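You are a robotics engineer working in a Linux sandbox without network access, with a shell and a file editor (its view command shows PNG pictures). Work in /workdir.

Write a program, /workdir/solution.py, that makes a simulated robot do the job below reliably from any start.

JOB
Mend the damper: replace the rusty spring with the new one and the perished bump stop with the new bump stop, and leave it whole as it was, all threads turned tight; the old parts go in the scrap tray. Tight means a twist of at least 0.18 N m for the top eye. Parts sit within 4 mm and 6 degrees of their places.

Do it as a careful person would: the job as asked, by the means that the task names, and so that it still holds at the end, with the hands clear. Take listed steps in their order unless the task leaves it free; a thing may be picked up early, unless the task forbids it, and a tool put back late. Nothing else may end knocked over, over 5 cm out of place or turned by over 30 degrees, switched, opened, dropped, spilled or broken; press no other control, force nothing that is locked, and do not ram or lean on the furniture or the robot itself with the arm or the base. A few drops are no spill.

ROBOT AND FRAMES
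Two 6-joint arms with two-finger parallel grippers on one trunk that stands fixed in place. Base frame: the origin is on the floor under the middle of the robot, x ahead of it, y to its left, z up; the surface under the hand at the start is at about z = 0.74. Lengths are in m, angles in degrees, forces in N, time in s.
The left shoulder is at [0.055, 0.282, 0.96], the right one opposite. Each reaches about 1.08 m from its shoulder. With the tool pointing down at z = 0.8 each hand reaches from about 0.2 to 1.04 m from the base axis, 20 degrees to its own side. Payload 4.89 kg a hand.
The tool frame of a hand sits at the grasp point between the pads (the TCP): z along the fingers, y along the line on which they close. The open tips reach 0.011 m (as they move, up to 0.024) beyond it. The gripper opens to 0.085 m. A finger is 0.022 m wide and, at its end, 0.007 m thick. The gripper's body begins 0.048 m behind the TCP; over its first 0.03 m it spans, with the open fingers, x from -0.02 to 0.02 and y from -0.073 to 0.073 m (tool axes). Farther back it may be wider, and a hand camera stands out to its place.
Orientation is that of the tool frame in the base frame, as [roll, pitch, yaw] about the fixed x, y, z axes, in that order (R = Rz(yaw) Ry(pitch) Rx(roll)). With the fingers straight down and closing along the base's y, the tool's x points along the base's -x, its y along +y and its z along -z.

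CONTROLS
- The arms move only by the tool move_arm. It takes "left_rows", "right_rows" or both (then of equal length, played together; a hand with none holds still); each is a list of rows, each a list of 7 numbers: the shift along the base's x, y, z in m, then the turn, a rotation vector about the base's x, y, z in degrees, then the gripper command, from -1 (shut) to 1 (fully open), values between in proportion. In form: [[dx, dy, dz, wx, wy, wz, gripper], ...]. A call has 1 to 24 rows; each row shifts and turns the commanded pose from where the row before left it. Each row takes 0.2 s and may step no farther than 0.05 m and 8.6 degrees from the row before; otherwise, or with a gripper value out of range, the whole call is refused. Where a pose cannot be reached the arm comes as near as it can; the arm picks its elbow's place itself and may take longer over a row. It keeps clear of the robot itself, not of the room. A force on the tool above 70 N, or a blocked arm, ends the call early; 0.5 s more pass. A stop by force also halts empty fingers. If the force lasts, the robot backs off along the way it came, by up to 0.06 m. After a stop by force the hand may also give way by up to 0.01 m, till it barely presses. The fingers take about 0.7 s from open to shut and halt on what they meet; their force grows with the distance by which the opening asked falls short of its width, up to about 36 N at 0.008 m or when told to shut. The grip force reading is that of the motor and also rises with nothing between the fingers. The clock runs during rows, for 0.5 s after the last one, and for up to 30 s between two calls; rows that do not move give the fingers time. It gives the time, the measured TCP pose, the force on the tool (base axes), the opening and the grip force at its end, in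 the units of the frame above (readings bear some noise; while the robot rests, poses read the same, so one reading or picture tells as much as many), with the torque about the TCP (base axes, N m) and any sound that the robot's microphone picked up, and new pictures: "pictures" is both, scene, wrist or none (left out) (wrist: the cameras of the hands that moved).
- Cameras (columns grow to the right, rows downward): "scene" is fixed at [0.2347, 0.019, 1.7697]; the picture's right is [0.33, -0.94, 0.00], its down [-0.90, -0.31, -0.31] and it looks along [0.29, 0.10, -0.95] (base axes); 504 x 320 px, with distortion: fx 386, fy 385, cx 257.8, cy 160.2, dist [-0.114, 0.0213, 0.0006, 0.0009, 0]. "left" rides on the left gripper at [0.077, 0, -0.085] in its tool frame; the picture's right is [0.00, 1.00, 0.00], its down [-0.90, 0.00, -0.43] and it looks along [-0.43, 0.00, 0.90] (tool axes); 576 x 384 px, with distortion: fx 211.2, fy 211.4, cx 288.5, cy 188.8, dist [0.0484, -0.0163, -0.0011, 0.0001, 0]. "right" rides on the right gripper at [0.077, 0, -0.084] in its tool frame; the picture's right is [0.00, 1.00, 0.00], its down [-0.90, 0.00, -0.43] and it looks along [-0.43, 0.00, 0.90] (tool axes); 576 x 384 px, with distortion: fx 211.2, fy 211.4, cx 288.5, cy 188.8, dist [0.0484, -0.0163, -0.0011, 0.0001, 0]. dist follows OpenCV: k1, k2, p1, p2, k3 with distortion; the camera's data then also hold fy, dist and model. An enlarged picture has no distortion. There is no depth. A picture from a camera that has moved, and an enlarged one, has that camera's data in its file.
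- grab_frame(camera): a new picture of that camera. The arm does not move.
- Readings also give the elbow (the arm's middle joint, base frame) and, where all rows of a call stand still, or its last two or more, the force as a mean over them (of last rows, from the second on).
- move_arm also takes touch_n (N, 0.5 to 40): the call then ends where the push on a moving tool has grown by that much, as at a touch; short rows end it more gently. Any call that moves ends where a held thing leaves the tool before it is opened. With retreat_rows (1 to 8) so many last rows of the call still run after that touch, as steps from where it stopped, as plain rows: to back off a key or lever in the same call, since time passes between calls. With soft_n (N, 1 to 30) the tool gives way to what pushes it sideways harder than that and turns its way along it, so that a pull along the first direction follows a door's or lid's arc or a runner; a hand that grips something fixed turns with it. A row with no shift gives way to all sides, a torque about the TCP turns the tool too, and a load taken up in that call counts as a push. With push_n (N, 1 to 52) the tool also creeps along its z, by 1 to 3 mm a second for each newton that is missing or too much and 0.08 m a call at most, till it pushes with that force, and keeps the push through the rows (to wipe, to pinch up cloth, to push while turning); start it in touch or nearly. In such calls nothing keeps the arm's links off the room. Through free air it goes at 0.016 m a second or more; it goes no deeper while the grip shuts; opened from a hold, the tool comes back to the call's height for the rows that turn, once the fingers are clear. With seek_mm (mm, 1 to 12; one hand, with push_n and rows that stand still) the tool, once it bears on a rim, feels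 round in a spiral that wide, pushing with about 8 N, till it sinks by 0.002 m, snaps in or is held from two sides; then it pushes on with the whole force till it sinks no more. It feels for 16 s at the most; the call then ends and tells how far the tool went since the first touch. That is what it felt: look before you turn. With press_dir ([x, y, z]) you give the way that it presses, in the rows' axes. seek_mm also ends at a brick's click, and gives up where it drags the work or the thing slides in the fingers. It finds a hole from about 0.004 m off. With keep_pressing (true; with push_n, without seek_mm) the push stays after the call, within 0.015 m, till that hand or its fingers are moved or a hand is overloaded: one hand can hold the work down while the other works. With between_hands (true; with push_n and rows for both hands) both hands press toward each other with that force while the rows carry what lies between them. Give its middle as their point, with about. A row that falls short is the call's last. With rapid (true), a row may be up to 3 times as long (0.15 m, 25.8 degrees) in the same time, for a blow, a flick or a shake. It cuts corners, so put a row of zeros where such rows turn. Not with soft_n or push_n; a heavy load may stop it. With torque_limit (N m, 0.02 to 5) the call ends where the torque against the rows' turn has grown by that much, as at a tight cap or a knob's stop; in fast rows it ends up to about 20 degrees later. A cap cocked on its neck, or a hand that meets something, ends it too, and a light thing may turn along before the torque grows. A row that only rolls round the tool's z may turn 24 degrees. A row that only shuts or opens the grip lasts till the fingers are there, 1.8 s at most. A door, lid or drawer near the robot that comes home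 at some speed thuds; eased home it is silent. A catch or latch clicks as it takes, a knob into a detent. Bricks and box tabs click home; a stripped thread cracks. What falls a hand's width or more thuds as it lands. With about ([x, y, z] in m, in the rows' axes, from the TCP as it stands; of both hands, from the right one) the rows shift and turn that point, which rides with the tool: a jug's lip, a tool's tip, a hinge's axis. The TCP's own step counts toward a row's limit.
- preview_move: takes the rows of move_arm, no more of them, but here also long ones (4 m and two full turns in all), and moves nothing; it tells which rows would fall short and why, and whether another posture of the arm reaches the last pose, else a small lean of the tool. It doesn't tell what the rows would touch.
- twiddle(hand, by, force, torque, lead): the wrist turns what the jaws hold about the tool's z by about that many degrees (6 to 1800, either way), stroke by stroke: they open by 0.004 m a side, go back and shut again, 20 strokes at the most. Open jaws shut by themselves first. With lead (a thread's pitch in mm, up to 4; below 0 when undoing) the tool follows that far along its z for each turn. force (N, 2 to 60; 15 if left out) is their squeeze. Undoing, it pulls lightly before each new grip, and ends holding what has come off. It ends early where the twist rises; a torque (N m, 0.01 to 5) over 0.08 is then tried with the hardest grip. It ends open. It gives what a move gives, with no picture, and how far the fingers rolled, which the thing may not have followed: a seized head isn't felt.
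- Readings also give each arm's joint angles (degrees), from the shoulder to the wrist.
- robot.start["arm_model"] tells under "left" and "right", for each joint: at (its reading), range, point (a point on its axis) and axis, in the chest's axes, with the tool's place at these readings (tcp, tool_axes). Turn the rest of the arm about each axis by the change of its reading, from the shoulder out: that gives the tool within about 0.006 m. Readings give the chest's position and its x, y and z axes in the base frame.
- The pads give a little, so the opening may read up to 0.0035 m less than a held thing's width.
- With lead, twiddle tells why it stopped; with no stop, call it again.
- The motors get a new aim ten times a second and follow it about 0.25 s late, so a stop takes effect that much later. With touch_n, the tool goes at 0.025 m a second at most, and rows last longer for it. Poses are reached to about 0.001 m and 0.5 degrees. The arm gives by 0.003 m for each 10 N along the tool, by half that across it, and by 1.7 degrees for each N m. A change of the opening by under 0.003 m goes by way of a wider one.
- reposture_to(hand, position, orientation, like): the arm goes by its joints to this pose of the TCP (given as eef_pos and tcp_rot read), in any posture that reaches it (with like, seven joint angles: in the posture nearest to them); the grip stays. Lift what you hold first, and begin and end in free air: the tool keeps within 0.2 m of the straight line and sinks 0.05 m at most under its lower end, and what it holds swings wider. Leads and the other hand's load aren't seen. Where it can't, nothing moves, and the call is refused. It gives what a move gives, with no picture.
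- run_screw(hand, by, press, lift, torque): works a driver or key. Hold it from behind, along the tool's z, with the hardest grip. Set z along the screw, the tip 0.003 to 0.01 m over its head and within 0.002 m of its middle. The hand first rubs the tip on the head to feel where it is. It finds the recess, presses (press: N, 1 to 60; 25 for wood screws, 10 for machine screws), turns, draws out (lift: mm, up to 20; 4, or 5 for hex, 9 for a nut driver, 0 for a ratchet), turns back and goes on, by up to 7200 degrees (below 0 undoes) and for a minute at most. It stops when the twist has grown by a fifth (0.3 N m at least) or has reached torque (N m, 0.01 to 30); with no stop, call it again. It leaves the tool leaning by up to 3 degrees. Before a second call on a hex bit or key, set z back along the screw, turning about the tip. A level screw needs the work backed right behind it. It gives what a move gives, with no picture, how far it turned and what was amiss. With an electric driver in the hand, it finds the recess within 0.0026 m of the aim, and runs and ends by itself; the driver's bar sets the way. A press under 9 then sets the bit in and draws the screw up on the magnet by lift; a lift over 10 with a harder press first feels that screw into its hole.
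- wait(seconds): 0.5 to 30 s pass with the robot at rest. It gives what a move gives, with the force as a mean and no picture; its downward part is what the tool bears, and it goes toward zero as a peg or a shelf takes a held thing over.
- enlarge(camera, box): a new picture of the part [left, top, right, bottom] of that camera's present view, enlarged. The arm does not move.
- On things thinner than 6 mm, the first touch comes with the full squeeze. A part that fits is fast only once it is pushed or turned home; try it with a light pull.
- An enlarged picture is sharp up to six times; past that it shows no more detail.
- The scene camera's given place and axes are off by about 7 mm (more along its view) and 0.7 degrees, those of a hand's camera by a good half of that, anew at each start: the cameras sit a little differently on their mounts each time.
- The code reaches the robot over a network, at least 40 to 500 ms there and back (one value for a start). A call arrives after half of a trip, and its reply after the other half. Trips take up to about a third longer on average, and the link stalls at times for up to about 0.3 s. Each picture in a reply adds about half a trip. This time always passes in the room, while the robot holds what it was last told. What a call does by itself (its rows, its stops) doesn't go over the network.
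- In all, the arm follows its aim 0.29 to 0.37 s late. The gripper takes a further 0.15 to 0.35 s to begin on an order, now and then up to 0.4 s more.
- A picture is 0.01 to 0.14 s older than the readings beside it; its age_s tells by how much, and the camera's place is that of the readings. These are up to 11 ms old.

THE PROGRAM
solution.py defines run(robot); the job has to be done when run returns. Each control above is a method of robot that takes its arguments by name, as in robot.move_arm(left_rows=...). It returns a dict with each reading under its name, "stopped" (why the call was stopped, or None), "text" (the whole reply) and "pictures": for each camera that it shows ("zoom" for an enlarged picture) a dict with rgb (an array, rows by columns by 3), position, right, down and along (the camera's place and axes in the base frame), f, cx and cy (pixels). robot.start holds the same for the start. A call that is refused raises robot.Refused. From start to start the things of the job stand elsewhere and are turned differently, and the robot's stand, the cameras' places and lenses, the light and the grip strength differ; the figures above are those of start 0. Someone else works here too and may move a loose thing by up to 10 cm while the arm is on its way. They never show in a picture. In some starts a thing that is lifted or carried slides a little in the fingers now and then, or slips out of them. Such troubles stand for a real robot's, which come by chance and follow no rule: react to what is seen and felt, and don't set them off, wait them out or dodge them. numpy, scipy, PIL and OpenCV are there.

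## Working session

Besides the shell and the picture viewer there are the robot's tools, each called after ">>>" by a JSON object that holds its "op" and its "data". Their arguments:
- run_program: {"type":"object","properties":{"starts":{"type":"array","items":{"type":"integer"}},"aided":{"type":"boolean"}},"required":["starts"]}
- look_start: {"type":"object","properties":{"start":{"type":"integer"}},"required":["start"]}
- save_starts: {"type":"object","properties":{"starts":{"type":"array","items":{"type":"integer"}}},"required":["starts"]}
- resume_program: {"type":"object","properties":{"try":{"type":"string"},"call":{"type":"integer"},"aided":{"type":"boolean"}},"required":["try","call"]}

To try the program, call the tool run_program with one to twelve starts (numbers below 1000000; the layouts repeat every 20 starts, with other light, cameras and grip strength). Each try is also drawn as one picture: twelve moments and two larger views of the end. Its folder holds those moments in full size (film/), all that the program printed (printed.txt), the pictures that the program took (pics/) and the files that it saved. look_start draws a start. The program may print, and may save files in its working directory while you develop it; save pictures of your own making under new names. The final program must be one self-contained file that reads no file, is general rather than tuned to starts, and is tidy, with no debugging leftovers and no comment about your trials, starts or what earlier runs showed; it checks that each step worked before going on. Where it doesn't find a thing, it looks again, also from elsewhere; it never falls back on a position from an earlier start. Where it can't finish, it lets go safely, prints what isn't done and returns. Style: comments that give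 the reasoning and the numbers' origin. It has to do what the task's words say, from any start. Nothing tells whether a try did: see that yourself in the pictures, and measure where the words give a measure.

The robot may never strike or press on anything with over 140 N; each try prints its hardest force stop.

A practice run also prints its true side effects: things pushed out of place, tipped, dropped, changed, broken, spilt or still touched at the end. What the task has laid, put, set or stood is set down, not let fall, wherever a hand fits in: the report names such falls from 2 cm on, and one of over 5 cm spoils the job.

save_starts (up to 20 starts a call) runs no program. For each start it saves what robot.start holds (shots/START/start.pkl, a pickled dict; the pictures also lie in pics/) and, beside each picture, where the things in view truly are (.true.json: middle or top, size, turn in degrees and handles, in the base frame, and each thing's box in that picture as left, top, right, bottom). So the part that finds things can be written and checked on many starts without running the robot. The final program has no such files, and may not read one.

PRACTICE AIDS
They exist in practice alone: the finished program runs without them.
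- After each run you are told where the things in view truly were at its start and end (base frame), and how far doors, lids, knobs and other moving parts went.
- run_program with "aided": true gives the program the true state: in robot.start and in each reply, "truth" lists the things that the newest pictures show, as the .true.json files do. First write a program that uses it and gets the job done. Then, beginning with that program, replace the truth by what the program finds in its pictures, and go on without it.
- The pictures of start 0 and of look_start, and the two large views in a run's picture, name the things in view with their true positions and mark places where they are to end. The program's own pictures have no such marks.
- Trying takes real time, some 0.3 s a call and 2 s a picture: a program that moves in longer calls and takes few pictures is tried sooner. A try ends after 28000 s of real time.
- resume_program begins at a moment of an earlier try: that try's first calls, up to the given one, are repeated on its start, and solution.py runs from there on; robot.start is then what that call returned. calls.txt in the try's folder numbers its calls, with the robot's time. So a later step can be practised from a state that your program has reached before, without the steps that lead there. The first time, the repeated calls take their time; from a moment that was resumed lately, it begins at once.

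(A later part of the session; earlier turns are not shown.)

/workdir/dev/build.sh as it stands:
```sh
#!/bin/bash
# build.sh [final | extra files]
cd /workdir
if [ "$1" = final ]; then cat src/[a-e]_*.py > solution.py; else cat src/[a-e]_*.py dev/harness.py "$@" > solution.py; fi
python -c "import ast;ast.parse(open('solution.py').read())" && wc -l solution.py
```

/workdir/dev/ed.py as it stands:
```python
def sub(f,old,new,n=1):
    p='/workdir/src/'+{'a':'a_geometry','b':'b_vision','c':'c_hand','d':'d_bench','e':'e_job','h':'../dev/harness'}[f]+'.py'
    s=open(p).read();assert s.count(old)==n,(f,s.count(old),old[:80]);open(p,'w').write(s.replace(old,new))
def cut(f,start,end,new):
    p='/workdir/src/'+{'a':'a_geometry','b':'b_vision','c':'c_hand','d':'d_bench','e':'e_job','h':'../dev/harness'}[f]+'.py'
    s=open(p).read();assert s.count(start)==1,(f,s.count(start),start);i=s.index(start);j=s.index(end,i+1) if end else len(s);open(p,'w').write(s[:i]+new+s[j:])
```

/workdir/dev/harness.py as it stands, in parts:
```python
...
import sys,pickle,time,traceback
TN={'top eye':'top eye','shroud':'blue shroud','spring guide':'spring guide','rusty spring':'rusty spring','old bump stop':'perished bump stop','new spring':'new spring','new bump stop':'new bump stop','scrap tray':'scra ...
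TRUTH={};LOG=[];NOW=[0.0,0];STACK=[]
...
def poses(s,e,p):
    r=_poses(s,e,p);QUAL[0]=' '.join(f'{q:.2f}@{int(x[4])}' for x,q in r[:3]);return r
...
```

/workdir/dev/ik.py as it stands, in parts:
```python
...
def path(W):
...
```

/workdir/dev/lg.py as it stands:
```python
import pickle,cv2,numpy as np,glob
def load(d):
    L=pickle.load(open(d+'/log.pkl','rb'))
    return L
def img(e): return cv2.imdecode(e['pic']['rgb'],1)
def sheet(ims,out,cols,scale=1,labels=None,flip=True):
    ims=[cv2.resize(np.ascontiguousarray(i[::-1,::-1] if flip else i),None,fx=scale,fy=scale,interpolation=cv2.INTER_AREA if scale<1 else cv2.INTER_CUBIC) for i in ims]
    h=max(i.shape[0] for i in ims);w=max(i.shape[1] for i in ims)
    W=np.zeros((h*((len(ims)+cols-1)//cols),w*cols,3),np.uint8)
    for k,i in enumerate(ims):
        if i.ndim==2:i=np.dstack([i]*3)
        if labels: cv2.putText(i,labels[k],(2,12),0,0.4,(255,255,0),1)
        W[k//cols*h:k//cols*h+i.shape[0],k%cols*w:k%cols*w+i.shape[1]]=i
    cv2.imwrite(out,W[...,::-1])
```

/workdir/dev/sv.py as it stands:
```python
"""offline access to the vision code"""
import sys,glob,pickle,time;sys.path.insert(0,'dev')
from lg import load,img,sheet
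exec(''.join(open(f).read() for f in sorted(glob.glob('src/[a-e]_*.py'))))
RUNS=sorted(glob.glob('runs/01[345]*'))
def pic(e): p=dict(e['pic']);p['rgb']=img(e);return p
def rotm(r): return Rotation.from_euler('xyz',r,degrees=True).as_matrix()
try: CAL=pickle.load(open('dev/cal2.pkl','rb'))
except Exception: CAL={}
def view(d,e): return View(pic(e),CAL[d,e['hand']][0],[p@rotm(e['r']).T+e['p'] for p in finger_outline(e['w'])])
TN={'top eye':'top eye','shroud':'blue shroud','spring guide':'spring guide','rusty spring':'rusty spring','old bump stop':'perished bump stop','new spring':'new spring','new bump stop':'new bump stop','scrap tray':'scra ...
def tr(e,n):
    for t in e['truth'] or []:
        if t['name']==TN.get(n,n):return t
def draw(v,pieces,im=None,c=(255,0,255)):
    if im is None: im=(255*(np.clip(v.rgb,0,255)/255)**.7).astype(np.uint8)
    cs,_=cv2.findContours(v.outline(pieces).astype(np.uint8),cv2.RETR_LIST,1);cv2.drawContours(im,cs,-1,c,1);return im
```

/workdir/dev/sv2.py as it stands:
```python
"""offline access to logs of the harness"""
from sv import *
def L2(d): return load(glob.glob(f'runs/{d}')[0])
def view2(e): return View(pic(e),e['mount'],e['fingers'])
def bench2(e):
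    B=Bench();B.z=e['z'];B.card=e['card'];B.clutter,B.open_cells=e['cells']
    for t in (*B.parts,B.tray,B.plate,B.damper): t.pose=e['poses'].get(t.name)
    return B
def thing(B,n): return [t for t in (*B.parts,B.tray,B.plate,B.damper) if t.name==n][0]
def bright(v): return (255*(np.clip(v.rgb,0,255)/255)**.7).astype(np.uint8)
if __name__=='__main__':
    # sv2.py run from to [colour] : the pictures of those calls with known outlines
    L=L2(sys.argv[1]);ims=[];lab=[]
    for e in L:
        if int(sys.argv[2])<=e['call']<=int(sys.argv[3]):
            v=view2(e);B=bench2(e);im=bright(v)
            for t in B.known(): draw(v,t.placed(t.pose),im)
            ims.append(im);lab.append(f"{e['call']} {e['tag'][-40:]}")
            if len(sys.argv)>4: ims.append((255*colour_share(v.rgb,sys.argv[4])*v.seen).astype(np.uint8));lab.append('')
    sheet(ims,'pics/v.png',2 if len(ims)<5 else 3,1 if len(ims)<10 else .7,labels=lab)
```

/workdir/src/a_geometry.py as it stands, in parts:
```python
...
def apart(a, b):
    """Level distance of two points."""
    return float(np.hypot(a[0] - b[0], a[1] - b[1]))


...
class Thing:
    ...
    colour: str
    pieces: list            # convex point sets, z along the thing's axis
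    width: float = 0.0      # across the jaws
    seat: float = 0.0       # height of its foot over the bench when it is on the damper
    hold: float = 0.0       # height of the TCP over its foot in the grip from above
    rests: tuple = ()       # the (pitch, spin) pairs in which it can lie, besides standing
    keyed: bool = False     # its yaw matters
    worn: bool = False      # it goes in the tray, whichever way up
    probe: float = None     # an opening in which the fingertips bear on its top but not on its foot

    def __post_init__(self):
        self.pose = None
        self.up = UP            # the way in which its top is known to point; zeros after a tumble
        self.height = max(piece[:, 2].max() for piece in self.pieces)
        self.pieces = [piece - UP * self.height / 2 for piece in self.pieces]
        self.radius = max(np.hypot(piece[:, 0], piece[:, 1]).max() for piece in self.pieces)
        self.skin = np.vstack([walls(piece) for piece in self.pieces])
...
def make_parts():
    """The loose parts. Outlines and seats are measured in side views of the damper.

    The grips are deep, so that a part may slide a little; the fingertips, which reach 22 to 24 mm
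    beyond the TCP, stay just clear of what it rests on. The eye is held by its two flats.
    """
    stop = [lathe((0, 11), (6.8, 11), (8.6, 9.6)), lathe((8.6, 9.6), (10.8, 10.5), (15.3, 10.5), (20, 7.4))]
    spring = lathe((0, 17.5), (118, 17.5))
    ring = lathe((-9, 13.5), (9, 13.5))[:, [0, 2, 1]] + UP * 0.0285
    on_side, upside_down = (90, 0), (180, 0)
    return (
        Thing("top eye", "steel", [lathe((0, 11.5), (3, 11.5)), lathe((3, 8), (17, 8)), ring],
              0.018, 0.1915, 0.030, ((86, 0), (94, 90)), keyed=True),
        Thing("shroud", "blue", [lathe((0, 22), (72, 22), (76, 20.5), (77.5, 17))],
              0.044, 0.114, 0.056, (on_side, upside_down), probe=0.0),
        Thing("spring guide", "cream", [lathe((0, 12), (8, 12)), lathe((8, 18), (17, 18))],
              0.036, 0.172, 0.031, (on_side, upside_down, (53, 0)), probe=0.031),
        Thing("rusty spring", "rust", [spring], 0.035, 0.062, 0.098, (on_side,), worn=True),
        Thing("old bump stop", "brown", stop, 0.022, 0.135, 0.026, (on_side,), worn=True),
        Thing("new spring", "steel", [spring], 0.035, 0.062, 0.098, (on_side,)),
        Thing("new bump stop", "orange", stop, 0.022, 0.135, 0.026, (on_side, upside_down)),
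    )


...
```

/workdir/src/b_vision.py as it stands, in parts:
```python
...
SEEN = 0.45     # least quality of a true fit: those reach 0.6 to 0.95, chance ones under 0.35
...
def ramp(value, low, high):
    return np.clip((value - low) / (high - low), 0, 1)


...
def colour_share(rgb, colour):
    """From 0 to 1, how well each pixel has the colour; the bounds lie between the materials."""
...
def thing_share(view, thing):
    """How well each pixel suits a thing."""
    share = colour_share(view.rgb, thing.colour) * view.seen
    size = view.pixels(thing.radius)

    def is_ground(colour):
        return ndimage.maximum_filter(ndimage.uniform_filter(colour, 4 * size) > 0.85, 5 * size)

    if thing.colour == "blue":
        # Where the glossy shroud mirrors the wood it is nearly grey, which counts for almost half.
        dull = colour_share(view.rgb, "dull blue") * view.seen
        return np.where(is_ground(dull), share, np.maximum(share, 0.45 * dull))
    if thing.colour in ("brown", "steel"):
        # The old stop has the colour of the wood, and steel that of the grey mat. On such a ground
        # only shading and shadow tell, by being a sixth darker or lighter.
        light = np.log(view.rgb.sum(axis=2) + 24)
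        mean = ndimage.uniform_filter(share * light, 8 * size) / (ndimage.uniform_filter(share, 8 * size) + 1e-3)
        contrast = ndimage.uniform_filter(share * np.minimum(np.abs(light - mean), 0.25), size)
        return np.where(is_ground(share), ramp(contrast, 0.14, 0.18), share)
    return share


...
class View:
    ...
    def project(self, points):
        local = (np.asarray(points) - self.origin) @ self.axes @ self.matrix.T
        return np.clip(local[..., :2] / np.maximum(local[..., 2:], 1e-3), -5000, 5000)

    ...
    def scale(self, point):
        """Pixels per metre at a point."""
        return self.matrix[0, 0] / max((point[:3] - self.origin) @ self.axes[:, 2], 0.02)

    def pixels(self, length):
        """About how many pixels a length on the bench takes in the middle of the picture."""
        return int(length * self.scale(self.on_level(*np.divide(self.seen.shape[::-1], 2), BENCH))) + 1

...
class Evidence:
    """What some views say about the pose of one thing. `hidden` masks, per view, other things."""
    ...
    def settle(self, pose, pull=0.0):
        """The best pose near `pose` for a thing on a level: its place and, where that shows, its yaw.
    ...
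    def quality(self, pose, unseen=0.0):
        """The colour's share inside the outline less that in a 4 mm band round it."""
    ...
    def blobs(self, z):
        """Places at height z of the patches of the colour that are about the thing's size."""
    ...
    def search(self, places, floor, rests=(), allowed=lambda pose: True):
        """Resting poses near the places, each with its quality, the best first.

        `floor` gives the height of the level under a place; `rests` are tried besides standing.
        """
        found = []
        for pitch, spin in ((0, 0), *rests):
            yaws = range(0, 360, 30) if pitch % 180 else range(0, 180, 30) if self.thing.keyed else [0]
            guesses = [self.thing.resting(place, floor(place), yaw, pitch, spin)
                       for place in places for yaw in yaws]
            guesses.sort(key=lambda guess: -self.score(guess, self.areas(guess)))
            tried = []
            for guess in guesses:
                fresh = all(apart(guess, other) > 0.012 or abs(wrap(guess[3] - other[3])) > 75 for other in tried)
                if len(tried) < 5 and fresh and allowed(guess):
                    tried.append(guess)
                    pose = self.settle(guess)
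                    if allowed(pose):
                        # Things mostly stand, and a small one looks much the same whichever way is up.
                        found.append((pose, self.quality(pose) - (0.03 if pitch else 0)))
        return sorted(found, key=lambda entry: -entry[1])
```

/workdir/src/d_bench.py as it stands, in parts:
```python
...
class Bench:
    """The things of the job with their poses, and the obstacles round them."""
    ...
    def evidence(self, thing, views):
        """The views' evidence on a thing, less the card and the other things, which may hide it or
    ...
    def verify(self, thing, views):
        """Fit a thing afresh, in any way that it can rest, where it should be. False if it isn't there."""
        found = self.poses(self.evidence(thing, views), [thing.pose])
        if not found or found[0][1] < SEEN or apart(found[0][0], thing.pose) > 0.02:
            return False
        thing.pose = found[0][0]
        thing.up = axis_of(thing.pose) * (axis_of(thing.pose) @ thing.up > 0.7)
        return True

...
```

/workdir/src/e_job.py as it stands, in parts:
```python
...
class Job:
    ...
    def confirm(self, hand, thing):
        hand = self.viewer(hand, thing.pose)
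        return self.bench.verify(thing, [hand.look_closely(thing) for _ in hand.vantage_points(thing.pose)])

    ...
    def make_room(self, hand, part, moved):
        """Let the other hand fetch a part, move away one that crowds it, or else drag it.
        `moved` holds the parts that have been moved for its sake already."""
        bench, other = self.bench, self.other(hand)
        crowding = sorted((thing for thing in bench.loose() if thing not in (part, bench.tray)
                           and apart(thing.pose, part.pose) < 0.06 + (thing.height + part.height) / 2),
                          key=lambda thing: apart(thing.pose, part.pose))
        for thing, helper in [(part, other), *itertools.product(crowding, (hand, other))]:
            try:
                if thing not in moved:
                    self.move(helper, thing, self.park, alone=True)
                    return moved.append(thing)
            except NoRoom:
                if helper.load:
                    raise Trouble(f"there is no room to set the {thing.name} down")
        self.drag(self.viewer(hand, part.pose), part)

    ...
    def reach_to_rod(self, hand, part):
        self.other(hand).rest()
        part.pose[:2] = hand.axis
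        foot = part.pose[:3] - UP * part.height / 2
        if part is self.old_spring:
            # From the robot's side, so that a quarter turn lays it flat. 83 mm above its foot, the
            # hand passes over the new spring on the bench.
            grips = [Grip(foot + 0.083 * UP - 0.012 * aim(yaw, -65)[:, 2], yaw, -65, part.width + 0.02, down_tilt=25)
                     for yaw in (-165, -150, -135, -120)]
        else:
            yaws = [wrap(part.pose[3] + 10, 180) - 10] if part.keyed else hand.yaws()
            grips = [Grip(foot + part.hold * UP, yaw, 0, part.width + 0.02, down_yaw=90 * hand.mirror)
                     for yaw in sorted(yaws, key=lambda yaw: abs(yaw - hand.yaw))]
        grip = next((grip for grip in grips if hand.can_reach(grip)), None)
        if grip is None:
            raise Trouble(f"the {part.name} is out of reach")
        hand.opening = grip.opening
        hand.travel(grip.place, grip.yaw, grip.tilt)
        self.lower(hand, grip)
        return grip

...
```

```bash
cd /workdir; cat > /tmp/p.py <<'E'
import sys;sys.path.insert(0,'dev')
from ed import *
sub('a','''    probe: float = None     # an opening''','''    gaps: float = 0.0       # between its coils, through which the bench shows
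    probe: float = None     # an opening''')
sub('a','''    on_side, upside_down = (90, 0), (180, 0)
''','''    on_side, upside_down = (90, 0), (180, 0)
    leaning = (77, 0)       # one end on a small part or on the tray's rim
''')
sub('a','''0.098, (on_side,), worn=True)''','''0.098, (on_side, leaning), worn=True, gaps=0.007)''')
sub('a','''0.098, (on_side,)),''','''0.098, (on_side, leaning), gaps=0.007),''')
sub('b','''    size = view.pixels(thing.radius)

''','''    size = view.pixels(thing.radius)

''')
sub('b','''        return np.where(is_ground(dull), share, np.maximum(share, 0.45 * dull))
    if thing''','''        share = np.where(is_ground(dull), share, np.maximum(share, 0.45 * dull))
    elif thing''')
sub('b','''        return np.where(is_ground(share), ramp(contrast, 0.14, 0.18), share)
    return share
''','''        share = np.where(is_ground(share), ramp(contrast, 0.14, 0.18), share)
    return ndimage.grey_closing(share, view.pixels(thing.gaps)) if thing.gaps else share
''')
sub('b','''                        found.append((pose, self.quality(pose) - (0.03 if pitch else 0)))''','''                        found.append((pose, self.quality(pose) - (0.03 if pitch else 0)))''')
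E
python /tmp/p.py
cat > /tmp/c2.py <<'E'
import sys;sys.path.insert(0,'dev')
from sv2 import *
n=0
for d in sorted(glob.glob('runs/03[01]*')+glob.glob('runs/024*'))[int(sys.argv[1])::2]:
    L=L2(d[5:]);last=None
    for a,b in zip(L,L[1:]):
        if not(a['tag'].endswith('confirm') and b['tag']==a['tag'] and b['call']-a['call']<=3): continue
        for name in('rusty spring','new spring'):
            p=a['poses'].get(name);t=tr(b,name)
            if p is None or t is None: continue
            v=view2(b);px=v.project(p[:3])
            if np.abs(px-[288,192]).max()>25 or v.scale(p)>2600 or apart(p,t['centre'])>.03: continue
            key=(name,tuple(t['centre']))
            if key==last or (name[0]=='r' and t['tilt']==90 and d<'runs/030'): continue
            last=key;s=''
            for g in(0,.007):
                B=bench2(a);T=thing(B,name);T.up=np.zeros(3);T.gaps=g
                f=B.poses(B.evidence(T,[view2(a),v]),[T.pose])
                best={}
                for x,q in f: best.setdefault(int(x[4]),round(q,2))
                s+=f" | {((f[0][0][:3]-t['centre'])*1e3).round(1)} "+' '.join(f'{k}:{q}' for k,q in best.items())
            print(d[5:].replace('start',''),a['call'],name[:3],t['tilt'],s,flush=True)
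E
(timeout 560 python /tmp/c2.py 0 >/tmp/o0 & timeout 560 python /tmp/c2.py 1 > /tmp/o1; wait); cat /tmp/o0 /tmp/o1 | sed 's/  */ /g'
```

```text
024_103 299 new 0 | [1.1 0.2 0. ] 0:0.95 77:0.27 90:0.27 | [1.2 0.2 0. ] 0:0.96 77:0.28 90:0.27
024_106 316 new 0 | [0.8 0.3 0.1] 0:0.95 77:0.28 90:0.14 | [0.7 0.4 0.1] 0:0.95 77:0.28 90:0.14
024_109 314 new 0 | [-0.5 -0.3 0. ] 0:0.89 77:0.25 90:0.24 | [-0.4 -0.2 0. ] 0:0.91 77:0.26 90:0.25
024_115 285 new 0 | [-0.9 0.4 -0.1] 0:0.93 77:0.34 90:0.33 | [-0.9 0.4 -0.1] 0:0.95 77:0.35 90:0.32
030_100 219 rus 90 | [ 0.1 -0.2 0.3] 90:0.6 77:0.57 0:0.28 | [ 0.1 -0. 0.3] 90:0.85 77:0.8 0:0.27
030_100 252 rus 90 | [-0.3 0.1 0.3] 90:0.62 77:0.54 0:0.29 | [-0.1 0.2 0.3] 90:0.86 77:0.74 0:0.33
030_100 451 new 0 | [-0.4 0.7 -0.1] 0:0.93 77:0.44 90:0.43 | [-0.4 0.8 -0.1] 0:0.94 77:0.46 90:0.44
030_100 490 new 90 | [-1.6 1.5 0.3] 90:0.55 77:0.52 0:0.32 | [-1.5 1.3 0.3] 90:0.76 77:0.72 0:0.38
030_100 530 new 90 | [0.8 1.3 0.3] 90:0.5 77:0.47 0:0.16 | [0.8 0.9 0.3] 90:0.64 77:0.61 0:0.18
030_100 568 new 180 | [ 0.4 1. -0.1] 0:0.91 77:0.25 90:0.23 | [ 0.5 1. -0.1] 0:0.92 77:0.25 90:0.23
030_107 218 rus 90 | [0.2 0.8 0.6] 90:0.63 77:0.59 0:0.23 | [0.2 0.8 0.6] 90:0.85 77:0.8 0:0.33
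030_107 250 rus 90 | [1.3 0.4 0.6] 90:0.66 77:0.54 0:0.16 | [1.3 0.4 0.6] 90:0.86 77:0.7 0:0.13
030_107 338 new 0 | [0.6 0.8 0.2] 0:0.92 77:0.32 90:0.29 | [0.6 0.8 0.2] 0:0.95 77:0.32 90:0.29
030_107 372 new 0 | [0.2 1.4 0.2] 0:0.93 77:0.25 90:0.23 | [0.2 1.5 0.2] 0:0.95 77:0.27 90:0.23
030_107 377 rus 90 | [ 1.2 -1.2 0.6] 90:0.66 77:0.53 0:0.15 | [ 1.2 -1.2 0.6] 90:0.86 77:0.69 0:0.14
030_107 446 new 0 | [0.2 1.4 0.2] 0:0.93 77:0.28 90:0.25 | [0.3 1.4 0.2] 0:0.95 77:0.29 90:0.26
030_107 473 new 0 | [-0.2 1.2 0.2] 0:0.91 90:0.26 77:0.24 | [-0.2 1.2 0.2] 0:0.93 90:0.27 77:0.25
030_107 478 rus 90 | [ 1.1 -1.2 0.6] 90:0.66 77:0.53 0:0.15 | [ 1.1 -1.2 0.6] 90:0.86 77:0.69 0:0.14
030_107 559 new 0 | [-0.2 1.3 0.2] 0:0.9 77:0.25 90:0.25 | [-0.1 1.4 0.2] 0:0.94 90:0.26 77:0.25
030_107 592 new 0 | [-0.1 1.2 0.2] 0:0.95 77:0.31 90:0.25 | [-0.1 1.2 0.2] 0:0.96 77:0.31 90:0.24
030_107 597 rus 90 | [ 1.1 -1.2 0.6] 90:0.66 77:0.53 0:0.15 | [ 1.2 -1.2 0.6] 90:0.86 77:0.69 0:0.13
030_118 267 rus 90 | [ 1. -1.4 0.4] 90:0.62 77:0.57 0:0.32 | [ 1. -1.5 0.4] 90:0.88 77:0.83 0:0.29
030_118 303 rus 90 | [ 0.7 -0.2 0.4] 90:0.58 77:0.49 0:0.19 | [0.8 0. 0.4] 90:0.83 77:0.7 0:0.23
031_112 573 rus 101 | [ 1.5 -0.1 1.2] 77:0.73 90:0.61 0:0.29 | [ 1.5 -0. 1.2] 77:0.92 90:0.76 0:0.33
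024_104 284 new 0 | [ 0.6 -0.7 0. ] 0:0.95 90:0.27 77:0.26 | [ 0.6 -0.6 0. ] 0:0.95 77:0.27 90:0.27
024_108 269 new 0 | [ 0.2 -0.2 -0.1] 0:0.96 90:0.39 77:0.38 | [ 0.3 -0.3 -0.1] 0:0.96 90:0.39 77:0.37
024_111 350 new 0 | [ 1.3 -0.8 0. ] 0:0.92 77:0.32 90:0.32 | [ 1.3 -0.7 0. ] 0:0.94 77:0.34 90:0.33
024_117 262 new 0 | [-0. -0.7 0. ] 0:0.94 77:0.26 90:0.25 | [-0. -0.7 0. ] 0:0.95 77:0.27 90:0.26
030_102 224 rus 90 | [ 0.5 -0. 0.3] 90:0.67 77:0.6 0:0.31 | [0.5 0.1 0.3] 90:0.9 77:0.81 0:0.36
030_102 258 rus 90 | [1.6 0. 0.3] 90:0.61 77:0.51 0:0.16 | [1.6 0.1 0.3] 90:0.85 77:0.72 0:0.2
030_102 555 new 0 | [-0.4 0.6 -0.1] 0:0.91 90:0.25 77:0.24 | [-0.2 0.7 -0.1] 0:0.94 90:0.27 77:0.26
030_102 594 new 90 | [-0.6 0.8 0.3] 90:0.62 77:0.59 0:0.28 | [-0.7 1. 0.3] 90:0.81 77:0.77 0:0.3
030_102 632 new 90 | [0.8 0.5 0.3] 90:0.47 77:0.45 0:0.19 | [0.9 0.5 0.3] 90:0.68 77:0.65 0:0.22
030_110 227 rus 0 | [-1. 0.1 0. ] 0:0.93 77:0.29 90:0.29 | [-1.1 0.1 0. ] 0:0.93 77:0.31 90:0.3
030_110 263 rus 0 | [-1.3 0.3 0. ] 0:0.91 77:0.26 90:0.24 | [-1.3 0.3 0. ] 0:0.92 77:0.27 90:0.26
030_110 564 new 0 | [ 1.1 -0.1 0. ] 0:0.93 77:0.28 90:0.22 | [ 1. -0. 0.] 0:0.95 77:0.28 90:0.28
030_119 225 rus 75 | [-0.4 -1.4 -1.9] 77:0.65 90:0.61 0:0.23 | [-0.4 -1.4 -1.9] 77:0.88 90:0.84 0:0.31
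030_119 265 rus 75 | [-0.1 -0.8 -1.9] 77:0.64 90:0.6 0:0.21 | [-0.1 -0.9 -1.9] 77:0.87 90:0.83 0:0.28
031_107 169 new 0 | [ 1.1 -0.5 -0.2] 0:0.9 77:0.55 90:0.47 | [ 1.1 -0.5 -0.2] 0:0.92 77:0.54 90:0.46
031_107 202 new 0 | [ 0.6 -0.6 -0.2] 0:0.96 90:0.27 77:0.26 | [ 0.6 -0.7 -0.2] 0:0.97 90:0.27 77:0.25
031_119 478 new 0 | [-0.9 0.5 -0.1] 0:0.93 77:0.36 90:0.35 | [-0.9 0.6 -0.1] 0:0.96 77:0.38 90:0.37
031_119 515 new 0 | [-0.5 1.5 -0.1] 0:0.95 77:0.26 90:0.24 | [-0.5 1.5 -0.1] 0:0.96 77:0.26 90:0.25
031_119 667 rus 90 | [-0.2 -0.6 0.3] 90:0.62 77:0.57 0:0.28 | [-0.2 -0.7 0.3] 90:0.88 77:0.81 0:0.32
031_119 703 rus 90 | [0.6 0.5 0.3] 90:0.59 77:0.49 0:0.13 | [0.6 0.6 0.3] 90:0.83 77:0.7 0:0.17
031_119 860 rus 90 | [-1. 1.6 0.3] 90:0.66 77:0.62 0:0.21 | [-0.9 1.8 0.3] 90:0.86 77:0.81 0:0.29
031_119 961 new 0 | [-0.5 1.5 -0.1] 0:0.95 77:0.27 90:0.25 | [-0.5 1.5 -0.1] 0:0.96 77:0.28 90:0.26
031_119 1173 rus 90 | [-0.8 2.6 0.3] 90:0.67 77:0.64 0:0.38 | [-0.8 2.6 0.3] 90:0.87 77:0.83 0:0.38
031_119 1209 rus 100 | [1.1 0.8 3.1] 77:0.58 90:0.51 0:0.17 | [1.1 0.8 3.1] 77:0.82 90:0.73 0:0.21
```

```bash
cd /workdir; cat > /tmp/p.py <<'E'
import sys;sys.path.insert(0,'dev')
from ed import *
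sub('e','''                if thing not in moved:
''','''                if thing not in moved and (thing is part or self.confirm(helper, thing)):    # it may lie under it
''')
sub('d','''        if not found or found[0][1] < SEEN or apart(found[0][0], thing.pose) > 0.02:
''','''        among_others = apart(thing.pose, self.damper.pose) > 0.35       # which offer more chance fits
        if not found or found[0][1] < SEEN + 0.1 * among_others or apart(found[0][0], thing.pose) > 0.02:
''')
E
python /tmp/p.py; dev/build.sh
cat > /tmp/c3.py <<'E'
import sys;sys.path.insert(0,'dev')
from sv2 import *
for run in ('031_start114','031_start116'):
  L=L2(run);n=0
  for e in L:
    if e['tag']=='move/take' and 'shroud' in e['poses'] and tr(e,'shroud') and tr(e,'shroud')['tilt']==180 and n<8:
        v=view2(e);B=bench2(e);t=thing(B,'shroud')
        if v.scale(t.pose)<1500: continue
        n+=1
        ev=B.evidence(t,[v]);p=ev.settle(t.pose,pull=.02);print(run,e['call'],round(apart(p,t.pose)*1e3,1),round(ev.quality(p,1),2))
for d in sorted(glob.glob('runs/024*')+glob.glob('runs/031*')):
    L=[e for e in L2(d[5:]) if e['tag'].endswith('find_damper')][:2];V=[view2(e) for e in L];B=Bench();S=thing(B,'shroud');ev=Evidence(S,V);fl=.74+S.seat
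    f=ev.search(list(ev.blobs(fl+S.height/2)),lambda _:fl)
    print(d,[(((p[:2]-tr(L[0],'shroud')['centre'][:2])*1e3).round().tolist(),[round(Evidence(S,[v]).quality(p),2) for v in V]) for p,q in f[:2]])
E
python /tmp/c3.py
```

```text
1624 solution.py
031_start114 235 2.1 0.87
031_start114 238 1.7 0.9
031_start114 275 1.0 0.53
031_start114 290 1.5 0.67
031_start114 292 1.2 0.09
031_start114 307 1.1 0.54
031_start114 321 0.7 0.6
031_start114 324 1.0 0.06
031_start116 311 2.1 0.77
031_start116 319 1.6 0.77
031_start116 463 0.7 0.53
031_start116 479 0.9 0.73
031_start116 482 0.9 0.12
031_start116 499 0.7 0.54
031_start116 515 0.9 0.58
031_start116 523 0.9 0.08
runs/024_start103 [([-2.0, 1.0], [0.66, 0.58])]
runs/024_start104 [([-3.0, -4.0], [0.7, 0.48])]
runs/024_start106 [([-4.0, -5.0], [0.75, 0.69])]
runs/024_start108 [([-1.0, -0.0], [0.73, 0.69])]
runs/024_start109 [([1.0, 3.0], [0.78, 0.52])]
runs/024_start111 [([-1.0, -7.0], [0.71, 0.74])]
runs/024_start115 [([0.0, 2.0], [0.75, 0.59])]
runs/024_start117 [([-1.0, -3.0], [0.62, 0.65])]
runs/031_start105 [([1.0, 7.0], [0.85, 0.75])]
runs/031_start107 [([4.0, -1.0], [0.77, 0.72])]
runs/031_start112 [([0.0, -1.0], [0.72, 0.77])]
runs/031_start114 [([-6.0, 2.0], [0.75, 0.61])]
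runs/031_start116 [([2.0, -0.0], [0.73, 0.53])]
runs/031_start119 [([-1.0, 3.0], [0.82, 0.68])]
```

```bash
cd /workdir; cat > /tmp/c3.py <<'E'
import sys;sys.path.insert(0,'dev')
import sv
from sv2 import *
ts=sv.thing_share
for d in sorted(glob.glob('runs/024*')+glob.glob('runs/031*')):
    L=[e for e in L2(d[5:]) if e['tag'].endswith('find_damper')][:2];V=[view2(e) for e in L];B=Bench();S=thing(B,'shroud');fl=.74+S.seat;s=''
    for fn in (ts,lambda v,t:colour_share(v.rgb,'blue')*v.seen):
        sv.thing_share=fn;ev=Evidence(S,V)
        f=ev.search(list(ev.blobs(fl+S.height/2)),lambda _:fl)
        s+=str([(((p[:2]-tr(L[0],'shroud')['centre'][:2])*1e3).round().tolist(),[round(Evidence(S,[v]).quality(p),2) for v in V]) for p,q in f[:2]])
    print(d,s)
E
python /tmp/c3.py
```

```text
runs/024_start103 [([-2.0, 1.0], [0.66, 0.58])][([-1.0, 1.0], [0.67, 0.59])]
runs/024_start104 [([-3.0, -4.0], [0.7, 0.48])][([-3.0, -4.0], [0.67, 0.44])]
runs/024_start106 [([-4.0, -5.0], [0.75, 0.69])][([-3.0, -5.0], [0.72, 0.64])]
runs/024_start108 [([-1.0, -0.0], [0.73, 0.69])][([1.0, 0.0], [0.73, 0.65])]
runs/024_start109 [([1.0, 3.0], [0.78, 0.52])][([1.0, 2.0], [0.72, 0.57])]
runs/024_start111 [([-1.0, -7.0], [0.71, 0.74])][([-1.0, -7.0], [0.67, 0.69])]
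runs/024_start115 [([0.0, 2.0], [0.75, 0.59])][([1.0, 3.0], [0.71, 0.56])]
runs/024_start117 [([-1.0, -3.0], [0.62, 0.65])][([-1.0, -3.0], [0.62, 0.65])]
runs/031_start105 [([1.0, 7.0], [0.85, 0.75])][([1.0, 9.0], [0.79, 0.64])]
runs/031_start107 [([4.0, -1.0], [0.77, 0.72])][([4.0, -1.0], [0.72, 0.65])]
runs/031_start112 [([0.0, -1.0], [0.72, 0.77])][([2.0, -1.0], [0.71, 0.75])]
runs/031_start114 [([-6.0, 2.0], [0.75, 0.61])][([-6.0, 2.0], [0.75, 0.61])]
runs/031_start116 [([2.0, -0.0], [0.73, 0.53])][([1.0, -0.0], [0.72, 0.56])]
runs/031_start119 [([-1.0, 3.0], [0.82, 0.68])][([0.0, 4.0], [0.76, 0.63])]
```

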